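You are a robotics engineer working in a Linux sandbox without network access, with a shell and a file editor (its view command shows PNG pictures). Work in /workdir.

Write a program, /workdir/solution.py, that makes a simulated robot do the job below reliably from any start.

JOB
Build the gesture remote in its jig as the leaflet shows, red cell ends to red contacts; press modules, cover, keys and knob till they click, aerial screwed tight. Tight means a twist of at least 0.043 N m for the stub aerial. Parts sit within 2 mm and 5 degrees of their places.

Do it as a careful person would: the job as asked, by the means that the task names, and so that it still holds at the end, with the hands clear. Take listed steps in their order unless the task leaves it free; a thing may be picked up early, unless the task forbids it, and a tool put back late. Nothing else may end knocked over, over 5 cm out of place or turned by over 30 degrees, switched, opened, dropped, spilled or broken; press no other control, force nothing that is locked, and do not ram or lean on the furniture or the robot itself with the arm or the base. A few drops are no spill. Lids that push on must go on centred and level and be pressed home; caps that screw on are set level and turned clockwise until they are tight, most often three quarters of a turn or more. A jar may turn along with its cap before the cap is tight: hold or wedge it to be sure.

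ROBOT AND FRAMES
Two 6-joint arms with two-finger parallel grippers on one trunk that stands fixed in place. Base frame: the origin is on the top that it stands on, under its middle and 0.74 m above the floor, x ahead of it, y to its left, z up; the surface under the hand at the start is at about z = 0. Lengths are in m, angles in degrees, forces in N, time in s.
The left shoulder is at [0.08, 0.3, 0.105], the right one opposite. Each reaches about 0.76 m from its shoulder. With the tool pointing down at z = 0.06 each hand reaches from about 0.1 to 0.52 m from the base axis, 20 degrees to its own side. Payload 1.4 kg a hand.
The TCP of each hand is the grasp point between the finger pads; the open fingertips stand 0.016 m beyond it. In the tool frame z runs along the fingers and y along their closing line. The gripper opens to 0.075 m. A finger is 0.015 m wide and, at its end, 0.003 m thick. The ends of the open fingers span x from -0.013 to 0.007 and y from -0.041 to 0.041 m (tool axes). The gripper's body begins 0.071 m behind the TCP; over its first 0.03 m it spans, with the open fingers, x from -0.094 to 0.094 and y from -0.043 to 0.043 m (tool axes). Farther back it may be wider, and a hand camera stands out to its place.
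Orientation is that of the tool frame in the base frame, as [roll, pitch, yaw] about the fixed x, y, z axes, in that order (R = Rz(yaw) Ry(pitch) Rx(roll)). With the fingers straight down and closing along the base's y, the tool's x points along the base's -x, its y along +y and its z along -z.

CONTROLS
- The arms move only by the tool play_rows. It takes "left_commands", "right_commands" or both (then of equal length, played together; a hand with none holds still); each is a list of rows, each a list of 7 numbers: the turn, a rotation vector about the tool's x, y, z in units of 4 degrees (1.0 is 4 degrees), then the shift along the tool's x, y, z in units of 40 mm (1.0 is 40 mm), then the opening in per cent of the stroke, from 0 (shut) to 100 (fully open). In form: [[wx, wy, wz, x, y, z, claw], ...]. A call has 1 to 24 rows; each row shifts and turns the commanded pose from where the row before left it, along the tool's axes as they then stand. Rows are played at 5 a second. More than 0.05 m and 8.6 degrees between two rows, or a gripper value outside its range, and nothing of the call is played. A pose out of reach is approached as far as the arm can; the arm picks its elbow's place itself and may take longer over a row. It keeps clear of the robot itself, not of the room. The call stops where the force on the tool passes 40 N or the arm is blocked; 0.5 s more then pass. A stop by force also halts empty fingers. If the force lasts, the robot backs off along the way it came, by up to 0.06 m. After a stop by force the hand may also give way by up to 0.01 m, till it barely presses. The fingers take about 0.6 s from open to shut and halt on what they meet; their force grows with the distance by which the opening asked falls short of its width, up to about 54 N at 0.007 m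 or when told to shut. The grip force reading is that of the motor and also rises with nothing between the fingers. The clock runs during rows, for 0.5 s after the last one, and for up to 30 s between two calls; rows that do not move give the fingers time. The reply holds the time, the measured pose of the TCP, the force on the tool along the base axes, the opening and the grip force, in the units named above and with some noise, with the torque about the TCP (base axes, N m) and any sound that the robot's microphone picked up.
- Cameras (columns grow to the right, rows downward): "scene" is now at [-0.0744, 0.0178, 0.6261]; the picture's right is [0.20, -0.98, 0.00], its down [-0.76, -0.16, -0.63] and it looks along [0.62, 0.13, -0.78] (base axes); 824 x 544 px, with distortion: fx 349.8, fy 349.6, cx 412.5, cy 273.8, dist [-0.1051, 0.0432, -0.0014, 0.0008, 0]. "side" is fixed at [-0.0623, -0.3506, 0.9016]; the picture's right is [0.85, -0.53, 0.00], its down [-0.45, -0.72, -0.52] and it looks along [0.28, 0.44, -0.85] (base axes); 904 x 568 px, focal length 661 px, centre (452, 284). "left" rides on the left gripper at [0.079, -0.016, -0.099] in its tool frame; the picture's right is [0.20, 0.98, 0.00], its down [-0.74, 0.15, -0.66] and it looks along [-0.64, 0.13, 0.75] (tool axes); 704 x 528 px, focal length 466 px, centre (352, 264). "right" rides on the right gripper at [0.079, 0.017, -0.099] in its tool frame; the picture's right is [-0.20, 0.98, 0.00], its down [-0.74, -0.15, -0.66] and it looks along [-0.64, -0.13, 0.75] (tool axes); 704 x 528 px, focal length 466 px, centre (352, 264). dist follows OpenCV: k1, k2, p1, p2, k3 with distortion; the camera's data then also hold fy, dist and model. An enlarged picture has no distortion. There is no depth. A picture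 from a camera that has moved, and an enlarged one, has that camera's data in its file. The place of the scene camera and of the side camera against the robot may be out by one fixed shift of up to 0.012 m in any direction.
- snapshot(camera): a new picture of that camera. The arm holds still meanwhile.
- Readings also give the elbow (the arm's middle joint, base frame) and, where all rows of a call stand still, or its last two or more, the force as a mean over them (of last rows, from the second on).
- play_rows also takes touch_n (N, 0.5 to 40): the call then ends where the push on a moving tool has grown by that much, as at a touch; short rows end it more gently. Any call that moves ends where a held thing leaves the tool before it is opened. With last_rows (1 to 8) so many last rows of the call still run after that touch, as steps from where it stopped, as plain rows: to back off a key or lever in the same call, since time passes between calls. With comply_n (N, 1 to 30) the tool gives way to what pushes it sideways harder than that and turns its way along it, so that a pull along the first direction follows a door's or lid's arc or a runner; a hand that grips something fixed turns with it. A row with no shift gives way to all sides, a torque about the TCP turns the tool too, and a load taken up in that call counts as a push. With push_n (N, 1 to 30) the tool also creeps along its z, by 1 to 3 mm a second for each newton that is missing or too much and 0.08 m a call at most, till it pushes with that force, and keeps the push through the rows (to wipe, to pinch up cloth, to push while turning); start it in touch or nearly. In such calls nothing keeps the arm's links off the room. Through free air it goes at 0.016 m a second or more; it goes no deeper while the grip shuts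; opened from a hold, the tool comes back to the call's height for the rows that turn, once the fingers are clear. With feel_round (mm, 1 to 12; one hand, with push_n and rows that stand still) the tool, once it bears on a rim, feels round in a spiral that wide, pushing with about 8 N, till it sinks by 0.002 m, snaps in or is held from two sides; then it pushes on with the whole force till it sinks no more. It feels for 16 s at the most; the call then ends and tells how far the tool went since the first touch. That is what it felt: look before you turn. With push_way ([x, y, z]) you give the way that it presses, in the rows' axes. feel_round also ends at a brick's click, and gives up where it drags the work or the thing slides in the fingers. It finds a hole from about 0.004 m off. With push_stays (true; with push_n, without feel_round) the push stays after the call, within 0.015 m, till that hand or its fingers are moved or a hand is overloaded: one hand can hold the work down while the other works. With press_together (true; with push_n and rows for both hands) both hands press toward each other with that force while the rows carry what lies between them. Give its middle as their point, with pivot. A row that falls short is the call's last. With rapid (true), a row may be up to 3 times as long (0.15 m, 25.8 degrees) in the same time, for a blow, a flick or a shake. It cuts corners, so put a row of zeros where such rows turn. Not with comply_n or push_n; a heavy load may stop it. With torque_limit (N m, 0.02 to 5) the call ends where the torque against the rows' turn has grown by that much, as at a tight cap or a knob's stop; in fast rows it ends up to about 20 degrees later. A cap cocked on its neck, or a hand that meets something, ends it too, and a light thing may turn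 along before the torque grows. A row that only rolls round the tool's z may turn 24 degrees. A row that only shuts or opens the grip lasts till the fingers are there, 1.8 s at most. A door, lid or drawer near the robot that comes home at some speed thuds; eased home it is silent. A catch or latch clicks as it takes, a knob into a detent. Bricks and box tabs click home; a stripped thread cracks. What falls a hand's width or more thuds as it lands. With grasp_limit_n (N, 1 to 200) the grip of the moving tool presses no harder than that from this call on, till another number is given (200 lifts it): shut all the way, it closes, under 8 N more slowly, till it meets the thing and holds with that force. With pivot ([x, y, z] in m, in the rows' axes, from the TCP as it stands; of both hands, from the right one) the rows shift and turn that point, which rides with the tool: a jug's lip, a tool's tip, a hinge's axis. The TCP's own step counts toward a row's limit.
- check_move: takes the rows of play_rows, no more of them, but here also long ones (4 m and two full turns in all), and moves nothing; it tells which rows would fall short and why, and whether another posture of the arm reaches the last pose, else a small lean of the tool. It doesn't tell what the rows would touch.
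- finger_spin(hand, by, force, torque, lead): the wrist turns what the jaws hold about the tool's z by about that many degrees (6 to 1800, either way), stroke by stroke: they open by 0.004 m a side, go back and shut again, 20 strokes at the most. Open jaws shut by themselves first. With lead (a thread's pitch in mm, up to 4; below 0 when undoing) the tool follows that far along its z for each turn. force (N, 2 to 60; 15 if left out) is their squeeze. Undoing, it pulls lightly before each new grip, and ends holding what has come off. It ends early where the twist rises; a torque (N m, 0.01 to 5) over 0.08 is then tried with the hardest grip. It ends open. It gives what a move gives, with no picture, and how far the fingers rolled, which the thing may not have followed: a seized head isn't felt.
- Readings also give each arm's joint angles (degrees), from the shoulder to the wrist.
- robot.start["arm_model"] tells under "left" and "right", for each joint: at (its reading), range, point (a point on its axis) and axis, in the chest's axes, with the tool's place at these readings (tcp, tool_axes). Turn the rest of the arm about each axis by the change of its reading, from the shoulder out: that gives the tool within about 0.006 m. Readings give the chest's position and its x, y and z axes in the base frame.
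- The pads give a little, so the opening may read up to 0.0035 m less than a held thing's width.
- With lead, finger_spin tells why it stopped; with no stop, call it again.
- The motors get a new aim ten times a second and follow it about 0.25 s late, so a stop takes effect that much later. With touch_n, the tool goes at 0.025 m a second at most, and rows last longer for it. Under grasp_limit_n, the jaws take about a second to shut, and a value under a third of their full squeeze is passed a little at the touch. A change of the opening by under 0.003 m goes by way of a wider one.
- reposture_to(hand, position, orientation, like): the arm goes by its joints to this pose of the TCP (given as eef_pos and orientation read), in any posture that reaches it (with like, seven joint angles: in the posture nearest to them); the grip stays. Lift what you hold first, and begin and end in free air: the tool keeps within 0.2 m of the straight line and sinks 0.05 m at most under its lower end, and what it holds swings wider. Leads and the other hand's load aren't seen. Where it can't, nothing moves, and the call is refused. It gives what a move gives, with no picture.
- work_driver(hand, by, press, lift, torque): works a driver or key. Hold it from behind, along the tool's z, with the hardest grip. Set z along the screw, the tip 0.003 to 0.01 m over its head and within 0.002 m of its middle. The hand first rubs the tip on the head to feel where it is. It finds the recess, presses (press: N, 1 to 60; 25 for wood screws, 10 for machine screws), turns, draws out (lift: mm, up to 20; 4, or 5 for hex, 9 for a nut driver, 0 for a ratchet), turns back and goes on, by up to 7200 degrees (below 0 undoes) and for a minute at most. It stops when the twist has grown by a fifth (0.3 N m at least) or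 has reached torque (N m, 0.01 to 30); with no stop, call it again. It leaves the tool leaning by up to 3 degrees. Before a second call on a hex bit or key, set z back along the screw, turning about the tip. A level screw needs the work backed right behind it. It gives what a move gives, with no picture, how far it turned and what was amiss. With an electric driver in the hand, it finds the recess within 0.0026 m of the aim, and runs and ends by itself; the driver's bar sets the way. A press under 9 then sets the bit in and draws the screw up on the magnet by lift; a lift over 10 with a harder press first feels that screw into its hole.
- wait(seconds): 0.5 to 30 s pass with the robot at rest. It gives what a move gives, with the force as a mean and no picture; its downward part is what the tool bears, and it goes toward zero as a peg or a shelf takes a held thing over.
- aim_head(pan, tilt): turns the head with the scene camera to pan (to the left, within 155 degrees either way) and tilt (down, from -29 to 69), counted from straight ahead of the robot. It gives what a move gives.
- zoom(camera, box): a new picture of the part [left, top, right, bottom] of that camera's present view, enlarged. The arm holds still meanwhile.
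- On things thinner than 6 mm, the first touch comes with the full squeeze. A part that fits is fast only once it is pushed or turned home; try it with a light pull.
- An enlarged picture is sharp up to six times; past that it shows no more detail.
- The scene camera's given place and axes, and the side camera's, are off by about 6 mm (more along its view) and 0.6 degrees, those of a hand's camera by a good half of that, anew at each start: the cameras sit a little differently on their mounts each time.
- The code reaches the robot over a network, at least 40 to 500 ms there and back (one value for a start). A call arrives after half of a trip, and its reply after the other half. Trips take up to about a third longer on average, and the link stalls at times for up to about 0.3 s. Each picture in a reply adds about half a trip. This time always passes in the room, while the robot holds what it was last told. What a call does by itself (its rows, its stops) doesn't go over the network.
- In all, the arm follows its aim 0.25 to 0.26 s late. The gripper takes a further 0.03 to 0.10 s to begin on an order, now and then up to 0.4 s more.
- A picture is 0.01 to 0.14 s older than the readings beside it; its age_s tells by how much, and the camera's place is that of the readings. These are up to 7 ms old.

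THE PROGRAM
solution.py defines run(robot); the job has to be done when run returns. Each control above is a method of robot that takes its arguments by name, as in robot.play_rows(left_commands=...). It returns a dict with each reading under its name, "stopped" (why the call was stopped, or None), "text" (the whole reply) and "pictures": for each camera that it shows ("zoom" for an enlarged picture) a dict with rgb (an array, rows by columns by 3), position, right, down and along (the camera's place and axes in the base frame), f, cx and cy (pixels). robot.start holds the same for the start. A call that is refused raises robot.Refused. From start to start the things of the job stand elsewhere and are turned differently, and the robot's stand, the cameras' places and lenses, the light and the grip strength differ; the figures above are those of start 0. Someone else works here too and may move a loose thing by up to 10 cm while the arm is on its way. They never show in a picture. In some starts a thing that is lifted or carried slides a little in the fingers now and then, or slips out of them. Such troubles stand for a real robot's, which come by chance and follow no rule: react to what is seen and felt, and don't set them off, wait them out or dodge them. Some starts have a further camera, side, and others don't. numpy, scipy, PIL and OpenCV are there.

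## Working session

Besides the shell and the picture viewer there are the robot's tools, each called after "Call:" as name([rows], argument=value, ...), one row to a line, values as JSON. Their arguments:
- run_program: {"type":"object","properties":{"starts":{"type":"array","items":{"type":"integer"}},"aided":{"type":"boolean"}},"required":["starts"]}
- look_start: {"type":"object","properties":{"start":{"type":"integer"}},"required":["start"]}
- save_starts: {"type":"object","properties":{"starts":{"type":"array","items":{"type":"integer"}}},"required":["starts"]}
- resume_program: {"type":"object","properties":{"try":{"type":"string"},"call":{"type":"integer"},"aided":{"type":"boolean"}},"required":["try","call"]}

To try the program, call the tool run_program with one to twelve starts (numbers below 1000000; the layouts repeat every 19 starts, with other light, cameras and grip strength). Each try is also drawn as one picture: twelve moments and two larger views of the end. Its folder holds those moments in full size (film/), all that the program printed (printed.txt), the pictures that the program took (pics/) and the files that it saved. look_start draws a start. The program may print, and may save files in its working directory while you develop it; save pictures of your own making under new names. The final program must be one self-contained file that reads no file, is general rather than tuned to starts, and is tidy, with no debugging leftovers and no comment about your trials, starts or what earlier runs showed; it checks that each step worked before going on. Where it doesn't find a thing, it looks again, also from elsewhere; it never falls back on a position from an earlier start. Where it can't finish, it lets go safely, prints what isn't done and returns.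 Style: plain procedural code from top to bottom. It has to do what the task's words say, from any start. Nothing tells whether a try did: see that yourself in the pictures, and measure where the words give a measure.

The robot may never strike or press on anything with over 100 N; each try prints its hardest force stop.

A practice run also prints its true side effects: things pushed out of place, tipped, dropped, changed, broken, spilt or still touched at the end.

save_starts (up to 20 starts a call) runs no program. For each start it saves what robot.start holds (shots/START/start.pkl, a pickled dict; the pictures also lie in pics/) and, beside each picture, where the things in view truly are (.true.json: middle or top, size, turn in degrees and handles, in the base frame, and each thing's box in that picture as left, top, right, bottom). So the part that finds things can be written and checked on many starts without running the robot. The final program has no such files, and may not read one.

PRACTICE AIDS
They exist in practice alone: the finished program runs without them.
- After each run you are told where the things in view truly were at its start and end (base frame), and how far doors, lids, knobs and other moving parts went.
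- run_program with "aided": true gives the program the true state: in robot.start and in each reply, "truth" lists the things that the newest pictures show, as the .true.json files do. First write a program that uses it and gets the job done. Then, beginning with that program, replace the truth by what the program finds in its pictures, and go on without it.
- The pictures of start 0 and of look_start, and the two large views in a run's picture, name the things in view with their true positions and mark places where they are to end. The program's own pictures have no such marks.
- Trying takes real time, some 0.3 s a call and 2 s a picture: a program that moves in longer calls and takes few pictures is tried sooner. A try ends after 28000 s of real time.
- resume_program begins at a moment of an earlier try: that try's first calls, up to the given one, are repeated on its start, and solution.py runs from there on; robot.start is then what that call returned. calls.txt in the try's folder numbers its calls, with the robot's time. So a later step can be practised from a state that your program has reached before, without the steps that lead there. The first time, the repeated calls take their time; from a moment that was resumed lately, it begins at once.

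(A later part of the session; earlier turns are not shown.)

View /tmp/m0.png

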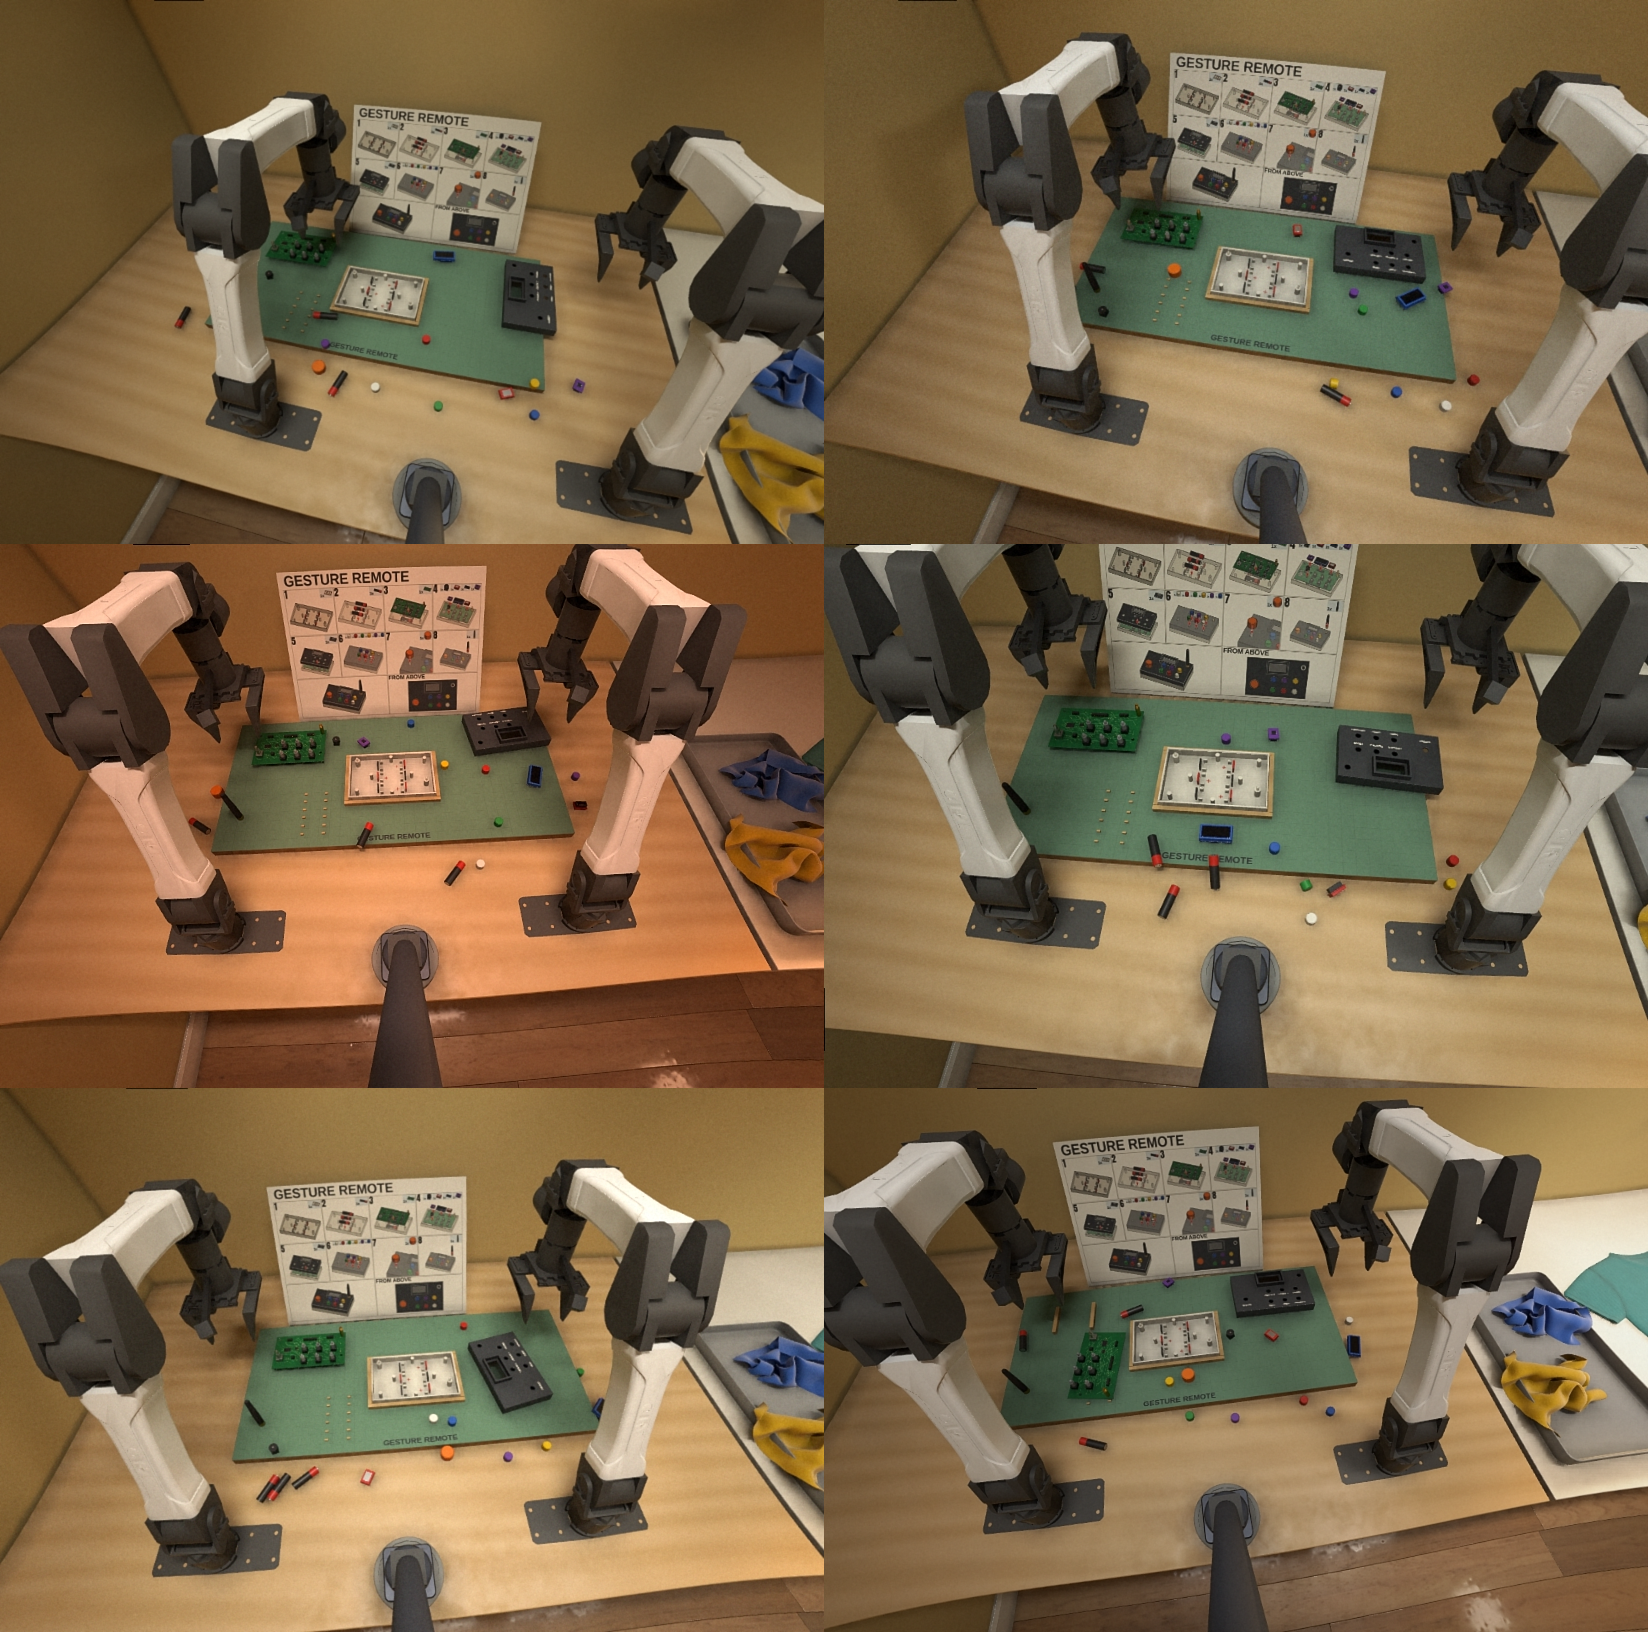

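View /tmp/m1.png

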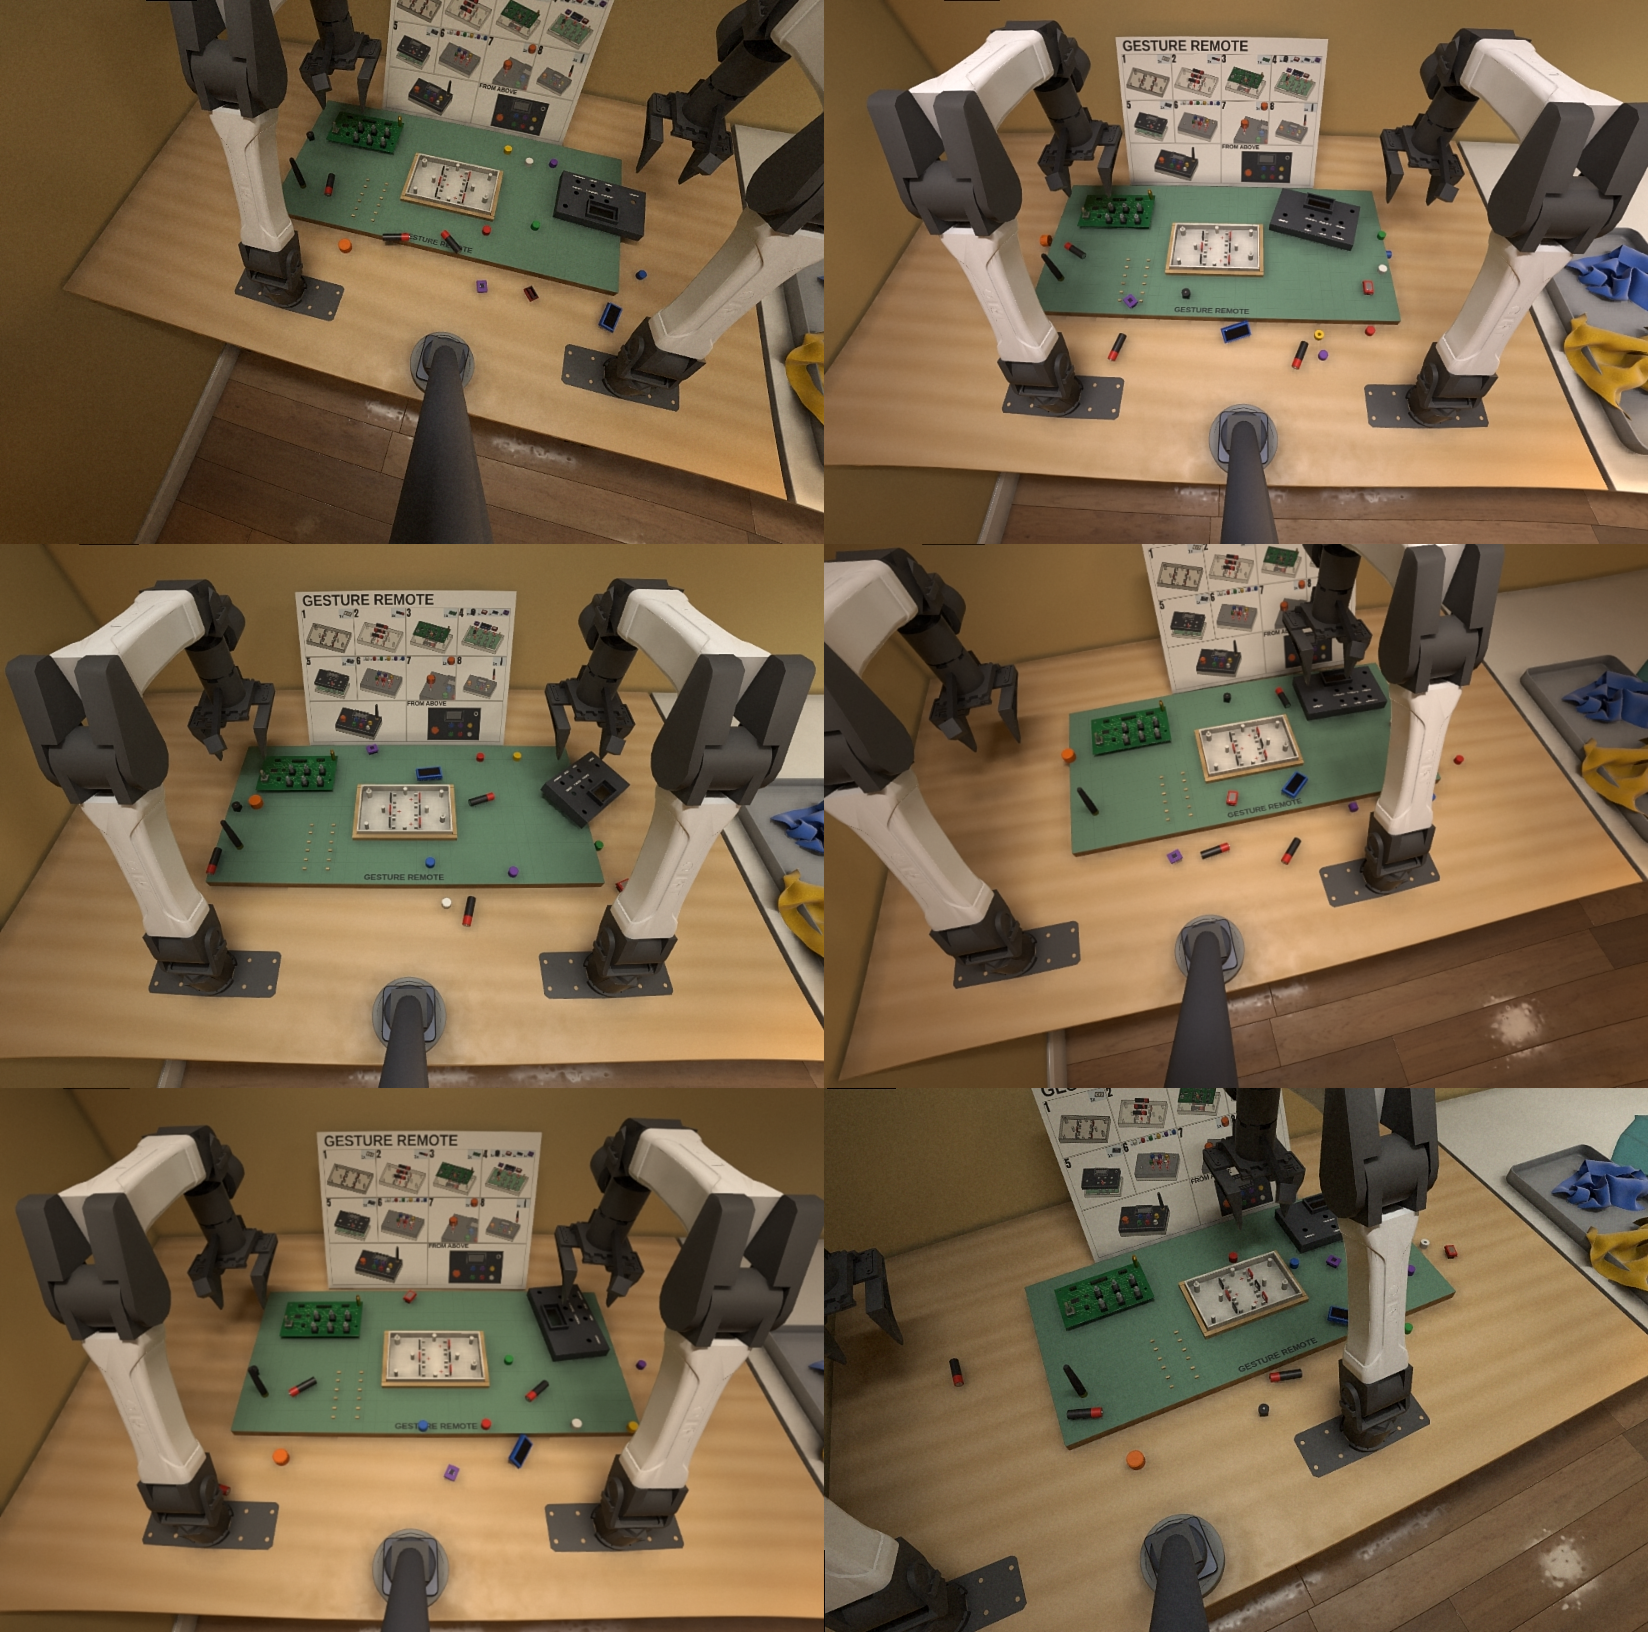

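View /tmp/m2.png

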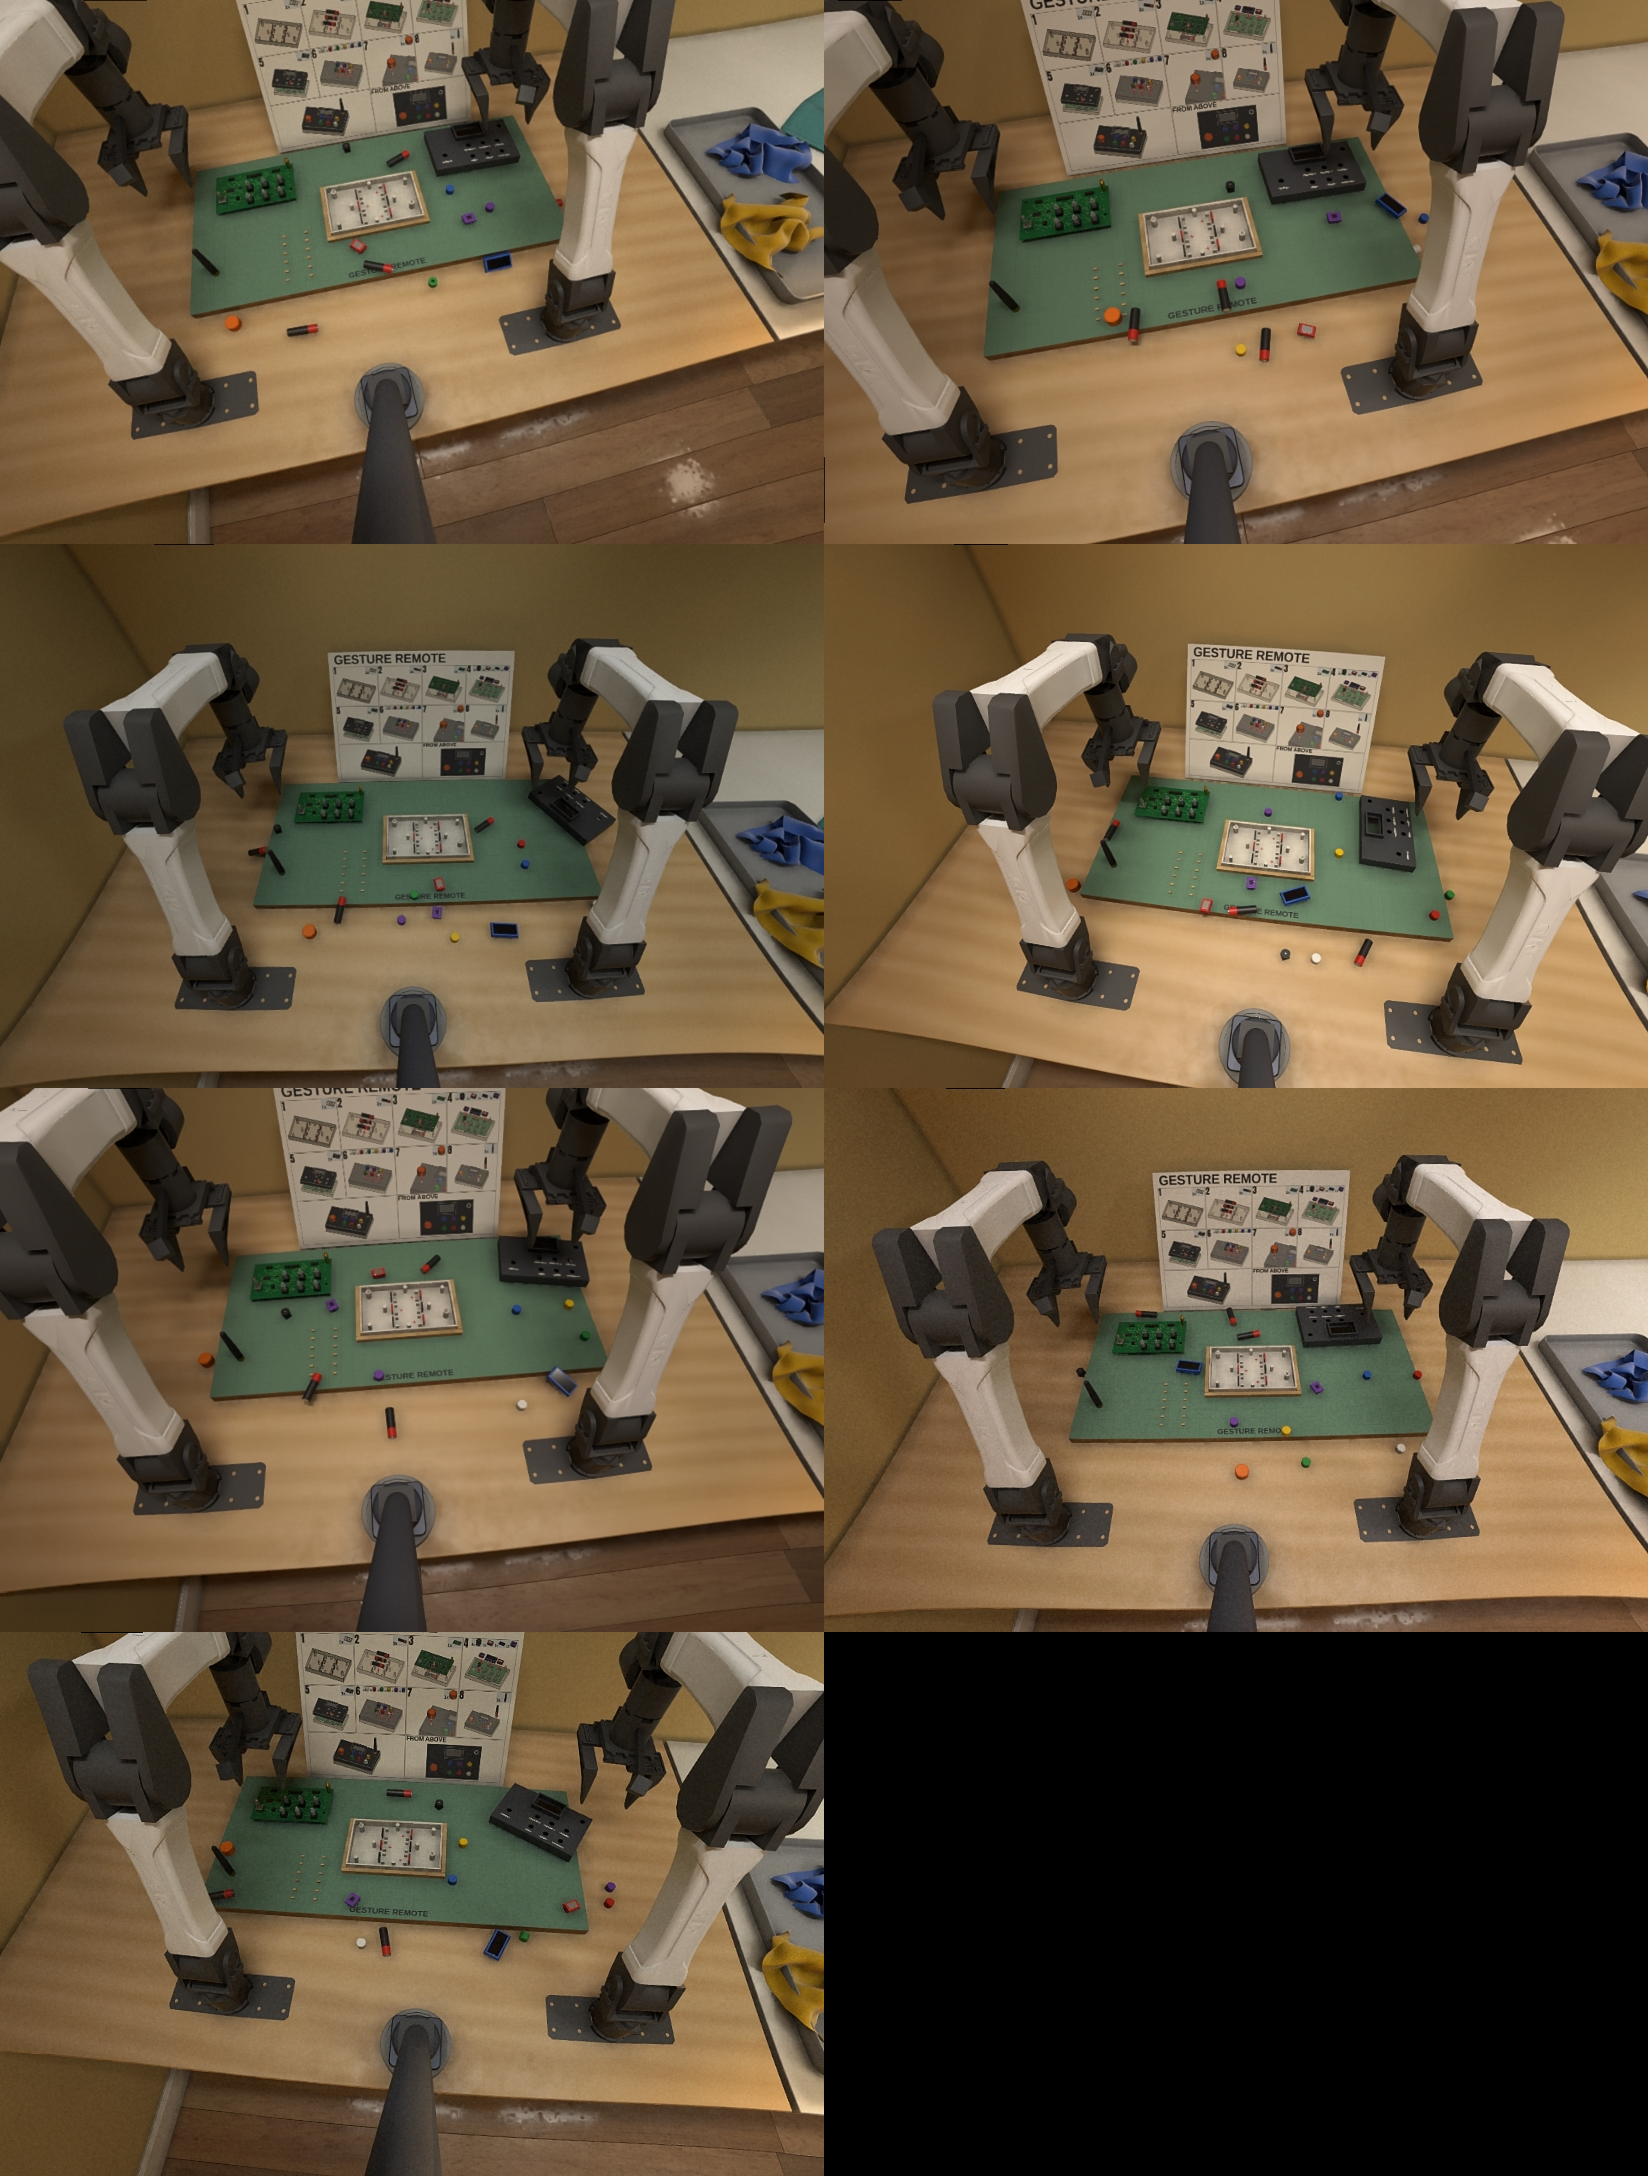

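```bash
cd /workdir; awk '/== start/{s=$3; next} {if ($NF+0>3) print s, $0}' /tmp/all.txt | sed 's/\[0.0[0-9]*, 0.0[0-9]*, 0.0[0-9]*\] \(-\?[0-9.]* [0-9]* \)$/ \1/'; grep -E "main board|cover|aerial" /tmp/all.txt | sort -s -k1,1 | sed 's/\[0.1[0-9]*, 0.[0-9]*, 0.0[0-9]*\] \(-\?[0-9.]* [0-9]* \)$/ \1/'; awk '/== start/{if(s!="")printf "%s:%d ", s,n; s=$3;n=0; next} {n++} END{print s":"n}' /tmp/all.txt
```

```text
0     red-tipped cell [0.213, 0.564, 0.007]  -173.0 104 
1     red-tipped cell [0.26, 0.418, 0.017]  109.0 45 
1     yellow key cap [0.174, -0.083, 0.008]  174.0 90 
2     radio module [0.273, -0.365, 0.007]  86.0 180 
2     red-tipped cell [0.145, -0.095, 0.007]  -40.0 162 
3     buzzer [0.226, 0.43, 0.008]  28.0 90 
3     green key cap [0.138, -0.087, 0.008]  -66.0 90 
3     radio module [0.136, -0.13, 0.009]  -53.0 103 
3     red-tipped cell [0.146, 0.047, 0.021]  8.0 36 
4     red-tipped cell [0.153, 0.23, 0.007]  -31.0 99 
4     red-tipped cell [0.155, 0.211, 0.007]  146.0 128 
4     screen module [0.25, -0.398, 0.012]  -46.0 18 
6     radio module [0.168, -0.128, 0.007]  38.0 180 
7     blue key cap [0.357, -0.286, 0.008]  -180.0 90 
7     screen module [0.182, 0.016, 0.009]  -69.0 39 
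7     speed knob [0.369, 0.418, 0.012]  3.0 90 
7     yellow key cap [0.18, -0.13, 0.006]  157.0 180 
8     remote cover [0.402, -0.342, 0.034] [0.168, 0.104, 0.036] 131.0 12 
9     purple key cap [0.188, -0.298, 0.008]  86.0 85 
9     red-tipped cell [0.133, -0.164, 0.007]  136.0 146 
9     yellow key cap [0.428, -0.491, 0.008]  38.0 85 
10     red-tipped cell [0.113, 0.306, 0.007]  -105.0 33 
10     screen module [0.177, -0.173, 0.009]  148.0 39 
11     red-tipped cell [0.404, 0.238, 0.007]  -176.0 23 
11     white key cap [0.329, -0.609, 0.006]  11.0 180 
12     green key cap [0.178, -0.11, 0.006]  128.0 180 
12     red key cap [0.287, -0.387, 0.008]  -179.0 90 
12     screen module [0.19, -0.23, 0.009]  -88.0 39 
12     yellow key cap [0.244, -0.388, 0.008]  1.0 90 
13     white key cap [0.26, -0.387, 0.008]  -175.0 86 
14     red-tipped cell [0.194, 0.13, 0.019]  -16.0 33 
14     red-tipped cell [0.328, 0.318, 0.017]  -98.0 26 
15     red-tipped cell [0.167, -0.171, 0.007]  153.0 146 
16     red key cap [0.222, -0.42, 0.008]  -17.0 90 
16     screen module [0.187, -0.288, 0.012]  43.0 18 
18     green key cap [0.191, -0.17, 0.008]  -111.0 90 
    main board [0.44, 0.375, 0.043]  -90.0 0 
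    main board [0.44, 0.275, 0.043]  -90.0 0 
    main board [0.44, 0.225, 0.043]  -90.0 0 
    main board [0.39, 0.275, 0.043]  -90.0 0 
    main board [0.44, 0.175, 0.043]  -90.0 0 
    main board [0.315, 0.216, 0.037]  172.0 0 
    main board [0.44, 0.275, 0.043]  -90.0 0 
    main board [0.44, 0.275, 0.043]  -90.0 0 
    main board [0.44, 0.225, 0.043]  -90.0 0 
    main board [0.44, 0.075, 0.043]  -90.0 0 
    main board [0.44, 0.175, 0.043]  -90.0 0 
    main board [0.44, -0.025, 0.043]  -90.0 0 
    main board [0.44, 0.175, 0.043]  -90.0 0 
    main board [0.44, 0.175, 0.043]  -90.0 0 
    main board [0.44, 0.175, 0.043]  -90.0 0 
    main board [0.44, 0.225, 0.043]  -90.0 0 
    main board [0.44, 0.175, 0.043]  -90.0 0 
    main board [0.44, 0.175, 0.043]  -90.0 0 
    main board [0.44, 0.275, 0.043]  -90.0 0 
    remote cover [0.403, -0.147, 0.036]  0.0 0 
    remote cover [0.44, -0.155, 0.036]  -90.0 0 
    remote cover [0.458, -0.241, 0.036]  98.0 0 
    remote cover [0.358, -0.22, 0.036]  86.0 0 
    remote cover [0.347, -0.23, 0.036]  13.0 0 
    remote cover [0.44, -0.155, 0.036]  -90.0 0 
    remote cover [0.377, -0.23, 0.036]  87.0 0 
    remote cover [0.426, -0.14, 0.036]  -107.0 0 
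    remote cover [0.402, -0.342, 0.034]  131.0 12 
    remote cover [0.44, -0.355, 0.036]  -90.0 0 
    remote cover [0.433, -0.294, 0.036]  7.0 0 
    remote cover [0.44, -0.455, 0.036]  -90.0 0 
    remote cover [0.44, -0.255, 0.036]  -90.0 0 
    remote cover [0.44, -0.255, 0.036]  -90.0 0 
    remote cover [0.416, -0.373, 0.036]  32.0 0 
    remote cover [0.418, -0.229, 0.036]  -4.0 0 
    remote cover [0.44, -0.313, 0.036]  -99.0 0 
    remote cover [0.463, -0.233, 0.036]  93.0 0 
    remote cover [0.426, -0.212, 0.036]  -120.0 0 
0:16 1:16 2:16 3:16 4:16 5:16 6:16 7:16 8:16 9:16 10:16 11:16 12:16 13:16 14:16 15:16 16:16 17:16 18:16
```

```bash
cd /workdir; cat > solution.py <<'EOF'
import time, os, sys
import numpy as np
from PIL import Image
def show(tag, r):
    print('##', tag, {k: v for k, v in r.items() if k not in ('pictures', 'text', 'arm_model','truth')}, list(r.get('pictures', {})))
    print(r['text'])
def run(robot):
    print(os.getcwd(), sys.version, os.cpu_count(), [m for m in dir(robot) if not m.startswith('_')])
    print(robot.start.get('truth'))
    t=time.time()
    for i,b in enumerate([[290,40,410,130],[395,40,525,130],[290,105,410,200],[395,105,525,200],[340,225,470,310],[250,195,350,260]]):
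        r = robot.zoom(camera='scene', box=b)
        print(time.time()-t, {k:(v.shape if k=='rgb' else v) for k,v in r['pictures']['zoom'].items()})
    show('zoom', r)
    r = robot.play_rows(left_commands=[[0,0,0,0,0,-1,100]]*2, right_commands=[[0,0,0,0,0,-1,100]]*2)
    show('rows', r); print(time.time()-t)
    r = robot.snapshot(camera='left'); show('snap', r); print(time.time()-t)
    r = robot.zoom(camera='left', box=[200,100,500,325]); show('zoom', r); print(time.time()-t)
    r = robot.check_move(left_commands=[[0,0,0,-10,0,0,100]]); show('check', r); print(time.time()-t)
    r = robot.wait(seconds=0.5); show('wait', r); print(time.time()-t)
    r = robot.aim_head(pan=0, tilt=60); show('head', r); print(time.time()-t)
EOF
```

```text
(no output)
```

Call:
run_program(starts=[8], aided=true)

```text
start 8: the program ran to its end; ended at 8 s after 12 calls; force stops 0; side effects: none; picture: runs/002_start8/film.png
truly, at the start (base frame, m): red-tipped cell middle [0.241, 0.341, 0.025], turned 178.0 degrees; red-tipped cell middle [0.161, -0.096, 0.007], turned 165.0 degrees; red-tipped cell middle [0.376, -0.134, 0.025], turned -70.0 degrees; main board middle [0.44, 0.225, 0.043], turned -90.0 degrees; tilt module middle [0.505, 0.08, 0.024], turned -69.0 degrees; screen module middle [0.438, -0.036, 0.025], turned 97.0 degrees; radio module middle [0.204, -0.368, 0.007], turned 111.0 degrees; buzzer middle [0.358, 0.329, 0.025], turned 82.0 degrees; remote cover middle [0.402, -0.342, 0.034], turned 131.0 degrees; blue key cap middle [0.242, -0.034, 0.024], turned 19.0 degrees; purple key cap middle [0.224, -0.173, 0.024], turned -25.0 degrees; yellow key cap middle [0.487, -0.218, 0.024], turned 105.0 degrees; green key cap middle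 [0.285, -0.343, 0.006], turned 148.0 degrees; red key cap middle [0.485, -0.142, 0.024], turned 123.0 degrees; white key cap middle [0.176, -0.06, 0.006], turned -168.0 degrees; speed knob middle [0.369, 0.294, 0.026], turned -81.0 degrees
truly, at the end (base frame, m): red-tipped cell middle [0.241, 0.341, 0.025], turned 178.0 degrees; red-tipped cell middle [0.161, -0.096, 0.007], turned 165.0 degrees; red-tipped cell middle [0.376, -0.134, 0.025], turned -70.0 degrees; main board middle [0.44, 0.225, 0.043], turned -90.0 degrees; tilt module middle [0.505, 0.08, 0.024], turned -69.0 degrees; screen module middle [0.438, -0.036, 0.025], turned 97.0 degrees; radio module middle [0.204, -0.368, 0.007], turned 111.0 degrees; buzzer middle [0.358, 0.329, 0.025], turned 82.0 degrees; remote cover middle [0.402, -0.342, 0.034], turned 131.0 degrees; blue key cap middle [0.242, -0.034, 0.024], turned 19.0 degrees; purple key cap middle [0.224, -0.173, 0.024], turned -25.0 degrees; yellow key cap middle [0.487, -0.218, 0.024], turned 105.0 degrees; green key cap middle [0.285, -0.343, 0.006], turned 148.0 degrees; red key cap middle [0.485, -0.142, 0.024], turned 123.0 degrees; white key cap middle [0.176, -0.06, 0.006], turned -168.0 degrees; speed knob middle [0.369, 0.294, 0.026], turned -81.0 degrees
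xes': [[1.0, 0.0, 0.0], [0.0, 1.0, 0.0], [0.0, 0.0, 1.0]], 'head pan, tilt': [-0.5, 55.8]} []
time: 6.7
left_eef_pos: [0.4008, 0.2966, 0.1551]
left_orientation: [-179.4, 1.0, -179.4]
left_wrist_force: [-5.4, -1.0, -3.5]
left_mean force: [-5.73, -0.62, -3.09]
left_torque: [0.04, -0.04, 0.04]
left_grip_width: 0.0749
left_gripper_force: 0.1
left_joint angles: [0.1, 25.5, 0.0, 66.1, 87.4, 89.4, 0.7]
left_elbow: [0.1942, 0.2999, 0.343]
right_eef_pos: [0.4002, -0.2963, 0.1553]
right_orientation: [179.6, 0.9, 179.5]
right_wrist_force: [-5.9, 0.1, -3.2]
right_mean force: [-5.9, -0.16, -2.96]
right_torque: [0.02, -0.04, -0.01]
right_grip_width: 0.0749
right_gripper_force: 0.1
right_joint angles: [0.3, 25.5, 0.0, 66.1, 87.4, 89.6, 0.8]
right_elbow: [0.1941, -0.299, 0.3431]
chest position: [-0.0, 0.0002, 0.1049]
chest axes: [[1.0, 0.0, 0.0], [0.0, 1.0, 0.0], [0.0, 0.0, 1.0]]
head pan, tilt: [-0.5, 55.8]
10.755916357040405
## head {'stopped': None, 'time': 8.0, 'left_eef_pos': [0.4009, 0.2967, 0.1551], 'left_orientation': [-179.4, 1.0, -179.4], 'left_wrist_force': [-4.1, -0.1, -2.3], 'left_torque': [-0.02, -0.03, 0.01], 'left_grip_width': 0.0749, 'left_gripper_force': 0.0, 'left_joint angles': [0.1, 25.5, 0.0, 66.1, 87.4, 89.4, 0.7], 'left_elbow': [0.1942, 0.2999, 0.343], 'right_eef_pos': [0.4003, -0.2963, 0.1553], 'right_orientation': [179.6, 0.9, 179.5], 'right_wrist_force': [-6.0, -0.6, -2.3], 'right_torque': [0.0, -0.05, -0.02], 'right_grip_width': 0.0749, 'right_gripper_force': 0.1, 'right_joint angles': [0.3, 25.5, 0.0, 66.1, 87.4, 89.6, 0.8], 'right_elbow': [0.1941, -0.299, 0.3431], 'chest position': [-0.0, 0.0002, 0.1049], 'chest axes': [[1.0, 0.0, 0.0], [0.0, 1.0, 0.0], [0.0, 0.0, 1.0]], 'head pan, tilt': [0.0, 59.9]} []
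time: 8.0
left_eef_pos: [0.4009, 0.2967, 0.1551]
left_orientation: [-179.4, 1.0, -179.4]
left_wrist_force: [-4.1, -0.1, -2.3]
left_torque: [-0.02, -0.03, 0.01]
left_grip_width: 0.0749
left_gripper_force: 0.0
left_joint angles: [0.1, 25.5, 0.0, 66.1, 87.4, 89.4, 0.7]
left_elbow: [0.1942, 0.2999, 0.343]
right_eef_pos: [0.4003, -0.2963, 0.1553]
right_orientation: [179.6, 0.9, 179.5]
right_wrist_force: [-6.0, -0.6, -2.3]
right_torque: [0.0, -0.05, -0.02]
right_grip_width: 0.0749
right_gripper_force: 0.1
right_joint angles: [0.3, 25.5, 0.0, 66.1, 87.4, 89.6, 0.8]
right_elbow: [0.1941, -0.299, 0.3431]
chest position: [-0.0, 0.0002, 0.1049]
chest axes: [[1.0, 0.0, 0.0], [0.0, 1.0, 0.0], [0.0, 0.0, 1.0]]
head pan, tilt: [0.0, 59.9]
11.64080023765564
```

```bash
cd /workdir; ls -R runs | head -80; cat runs/002_start8/calls.txt; cut -c1-600 runs/002_start8/printed.txt | grep -v -E "^(left|right|chest|head)" | head -70
```

```text
runs:
002_start8

runs/002_start8:
calls.txt
film
film.png
pics
printed.txt
solution.py

runs/002_start8/film:
00_0s.png
01_0s.png
02_0s.png
03_5s.png
04_5s.png
05_5s.png
06_5s.png
07_5s.png
08_5s.png
09_8s.png
10_8s.png
11_8s.png

runs/002_start8/pics:
000_left.json
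000_left.png
000_right.json
000_right.png
000_scene.json
000_scene.png
000_side.json
000_side.png
001_zoom.json
001_zoom.png
002_zoom.json
002_zoom.png
003_zoom.json
003_zoom.png
004_zoom.json
004_zoom.png
005_zoom.json
005_zoom.png
006_zoom.json
006_zoom.png
008_left.json
008_left.png
009_zoom.json
009_zoom.png
1 0.3 s zoom
2 0.8 s zoom
3 1.3 s zoom
4 1.8 s zoom
5 2.3 s zoom
6 2.9 s zoom
7 4.0 s play_rows
8 4.4 s snapshot
9 4.9 s zoom
10 5.3 s check_move
11 6.7 s wait
12 8.0 s aim_head
/workdir/runs/002_start8 3.13.15 (main, Aug  5 2026, 12:25:43) [GCC 15.3.0] 2 ['Refused', 'start']
[{'name': 'red-tipped cell', 'centre': [0.241, 0.341, 0.025], 'size': [0.05, 0.014, 0.014], 'yaw': 178.0, 'tilt': 0, 'foot_top_z': [0.018, 0.032]}, {'name': 'red-tipped cell', 'centre': [0.161, -0.096, 0.007], 'size': [0.05, 0.014, 0.014], 'yaw': 165.0, 'tilt': 0, 'foot_top_z': [0.0, 0.014]}, {'name': 'red-tipped cell', 'centre': [0.376, -0.134, 0.025], 'size': [0.05, 0.014, 0.014], 'yaw': -70.0, 'tilt': 0, 'foot_top_z': [0.018, 0.032]}, {'name': 'main board', 'centre': [0.44, 0.225, 0.043], 'size': [0.152, 0.088, 0.03], 'yaw': -90.0, 'tilt': 0, 'foot_top_z': [0.028, 0.058]}, {'name': 'tilt mo
1.0694596767425537 {'position': array([-7.870e-02, -6.000e-04,  6.188e-01]), 'right': array([-0.0083, -1.    ,  0.    ]), 'down': array([-0.8273,  0.0069, -0.5617]), 'along': array([ 0.5617, -0.0047, -0.8274]), 'f': 2219.1, 'cx': 774.0, 'cy': 1353.0, 'age_s': 0.053, 'rgb': (543, 824, 3)}
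2.2626121044158936 {'position': array([-7.870e-02, -6.000e-04,  6.188e-01]), 'right': array([-0.0083, -1.    ,  0.    ]), 'down': array([-0.8273,  0.0069, -0.5617]), 'along': array([ 0.5617, -0.0047, -0.8274]), 'f': 2232.8, 'cx': 136.4, 'cy': 1358.5, 'age_s': 0.048, 'rgb': (543, 824, 3)}
3.3399288654327393 {'position': array([-7.870e-02, -6.000e-04,  6.188e-01]), 'right': array([-0.0083, -1.    ,  0.    ]), 'down': array([-0.8273,  0.0069, -0.5617]), 'along': array([ 0.5617, -0.0047, -0.8274]), 'f': 2182.6, 'cx': 763.1, 'cy': 948.3, 'age_s': 0.035, 'rgb': (543, 824, 3)}
4.350810527801514 {'position': array([-7.870e-02, -6.000e-04,  6.188e-01]), 'right': array([-0.0083, -1.    ,  0.    ]), 'down': array([-0.8273,  0.0069, -0.5617]), 'along': array([ 0.5617, -0.0047, -0.8274]), 'f': 2192.1, 'cx': 144.4, 'cy': 950.1, 'age_s': 0.03, 'rgb': (543, 824, 3)}
5.388902902603149 {'position': array([-7.870e-02, -6.000e-04,  6.188e-01]), 'right': array([-0.0083, -1.    ,  0.    ]), 'down': array([-0.8273,  0.0069, -0.5617]), 'along': array([ 0.5617, -0.0047, -0.8274]), 'f': 2516.4, 'cx': 459.8, 'cy': 311.1, 'age_s': 0.047, 'rgb': (543, 824, 3)}
6.552535057067871 {'position': array([-7.870e-02, -6.000e-04,  6.188e-01]), 'right': array([-0.0083, -1.    ,  0.    ]), 'down': array([-0.8273,  0.0069, -0.5617]), 'along': array([ 0.5617, -0.0047, -0.8274]), 'f': 3180.5, 'cx': 1323.8, 'cy': 647.1, 'age_s': 0.031, 'rgb': (543, 824, 3)}
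## zoom {'stopped': None, '7.98 times; it has an f, cx and cy of its own': ''} ['zoom']
7.98 times; it has an f, cx and cy of its own
## rows {'stopped': None, 'time': 4.0, 'left_eef_pos': [0.4031, 0.2966, 0.1546], 'left_orientation': [-179.3, 1.6, -179.4], 'left_wrist_force': [-6.0, -0.7, -2.3], 'left_torque': [-0.03, -0.05, 0.06], 'left_grip_width': 0.0749, 'left_gripper_force': 0.0, 'left_joint angles': [0.2, 25.5, 0.0, 66.2, 86.7, 89.4, 0.7], 'left_elbow': [0.1942, 0.2999, 0.343], 'left hand out of reach, approached as far as the arm can': 'row 1 (row 1: joint 4 at its end (1 is at the shoulder); short by 0.015 m and 0.0 degrees)', 'right_eef_pos': [0.4027, -0.2965, 0.1547], 'right_orientation': [179.6, 1.6, 179.5], 'rig
time: 4.0
7.4691736698150635
## snap {'stopped': None, 'taken': ''} ['left']
taken
8.258573532104492
## zoom {'stopped': None, '2.35 times; it has an f, cx and cy of its own': ''} ['zoom']
2.35 times; it has an f, cx and cy of its own
9.100268363952637
## check {'stopped': None, 'left hand would fall short': 'row 1 (row 1: joint 4 at its end (1 is at the shoulder); short by 0.395 m and 0.0 degrees; no clear posture reaches the last pose from here)'} []
9.489859104156494
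## wait {'stopped': None, 'time': 6.7, 'left_eef_pos': [0.4008, 0.2966, 0.1551], 'left_orientation': [-179.4, 1.0, -179.4], 'left_wrist_force': [-5.4, -1.0, -3.5], 'left_mean force': [-5.73, -0.62, -3.09], 'left_torque': [0.04, -0.04, 0.04], 'left_grip_width': 0.0749, 'left_gripper_force': 0.1, 'left_joint angles': [0.1, 25.5, 0.0, 66.1, 87.4, 89.4, 0.7], 'left_elbow': [0.1942, 0.2999, 0.343], 'right_eef_pos': [0.4002, -0.2963, 0.1553], 'right_orientation': [179.6, 0.9, 179.5], 'right_wrist_force': [-5.9, 0.1, -3.2], 'right_mean force': [-5.9, -0.16, -2.96], 'right_torque': [0.02, -0.04, -0.01
time: 6.7
10.755916357040405
## head {'stopped': None, 'time': 8.0, 'left_eef_pos': [0.4009, 0.2967, 0.1551], 'left_orientation': [-179.4, 1.0, -179.4], 'left_wrist_force': [-4.1, -0.1, -2.3], 'left_torque': [-0.02, -0.03, 0.01], 'left_grip_width': 0.0749, 'left_gripper_force': 0.0, 'left_joint angles': [0.1, 25.5, 0.0, 66.1, 87.4, 89.4, 0.7], 'left_elbow': [0.1942, 0.2999, 0.343], 'right_eef_pos': [0.4003, -0.2963, 0.1553], 'right_orientation': [179.6, 0.9, 179.5], 'right_wrist_force': [-6.0, -0.6, -2.3], 'right_torque': [0.0, -0.05, -0.02], 'right_grip_width': 0.0749, 'right_gripper_force': 0.1, 'right_joint angles': [0
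time: 8.0
11.64080023765564
```

View /workdir/runs/002_start8/film.png

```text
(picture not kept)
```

```bash
cd /workdir/runs/002_start8/pics; python3 -c "
from PIL import Image
ims=[Image.open(f'00{i}_zoom.png').convert('RGB') for i in range(1,7)]
W=Image.new('RGB',(824*2,543*3))
for i,im in enumerate(ims): W.paste(im,((i%2)*824,(i//2)*543))
W.save('/tmp/a.png')"
```

```text
(no output)
```

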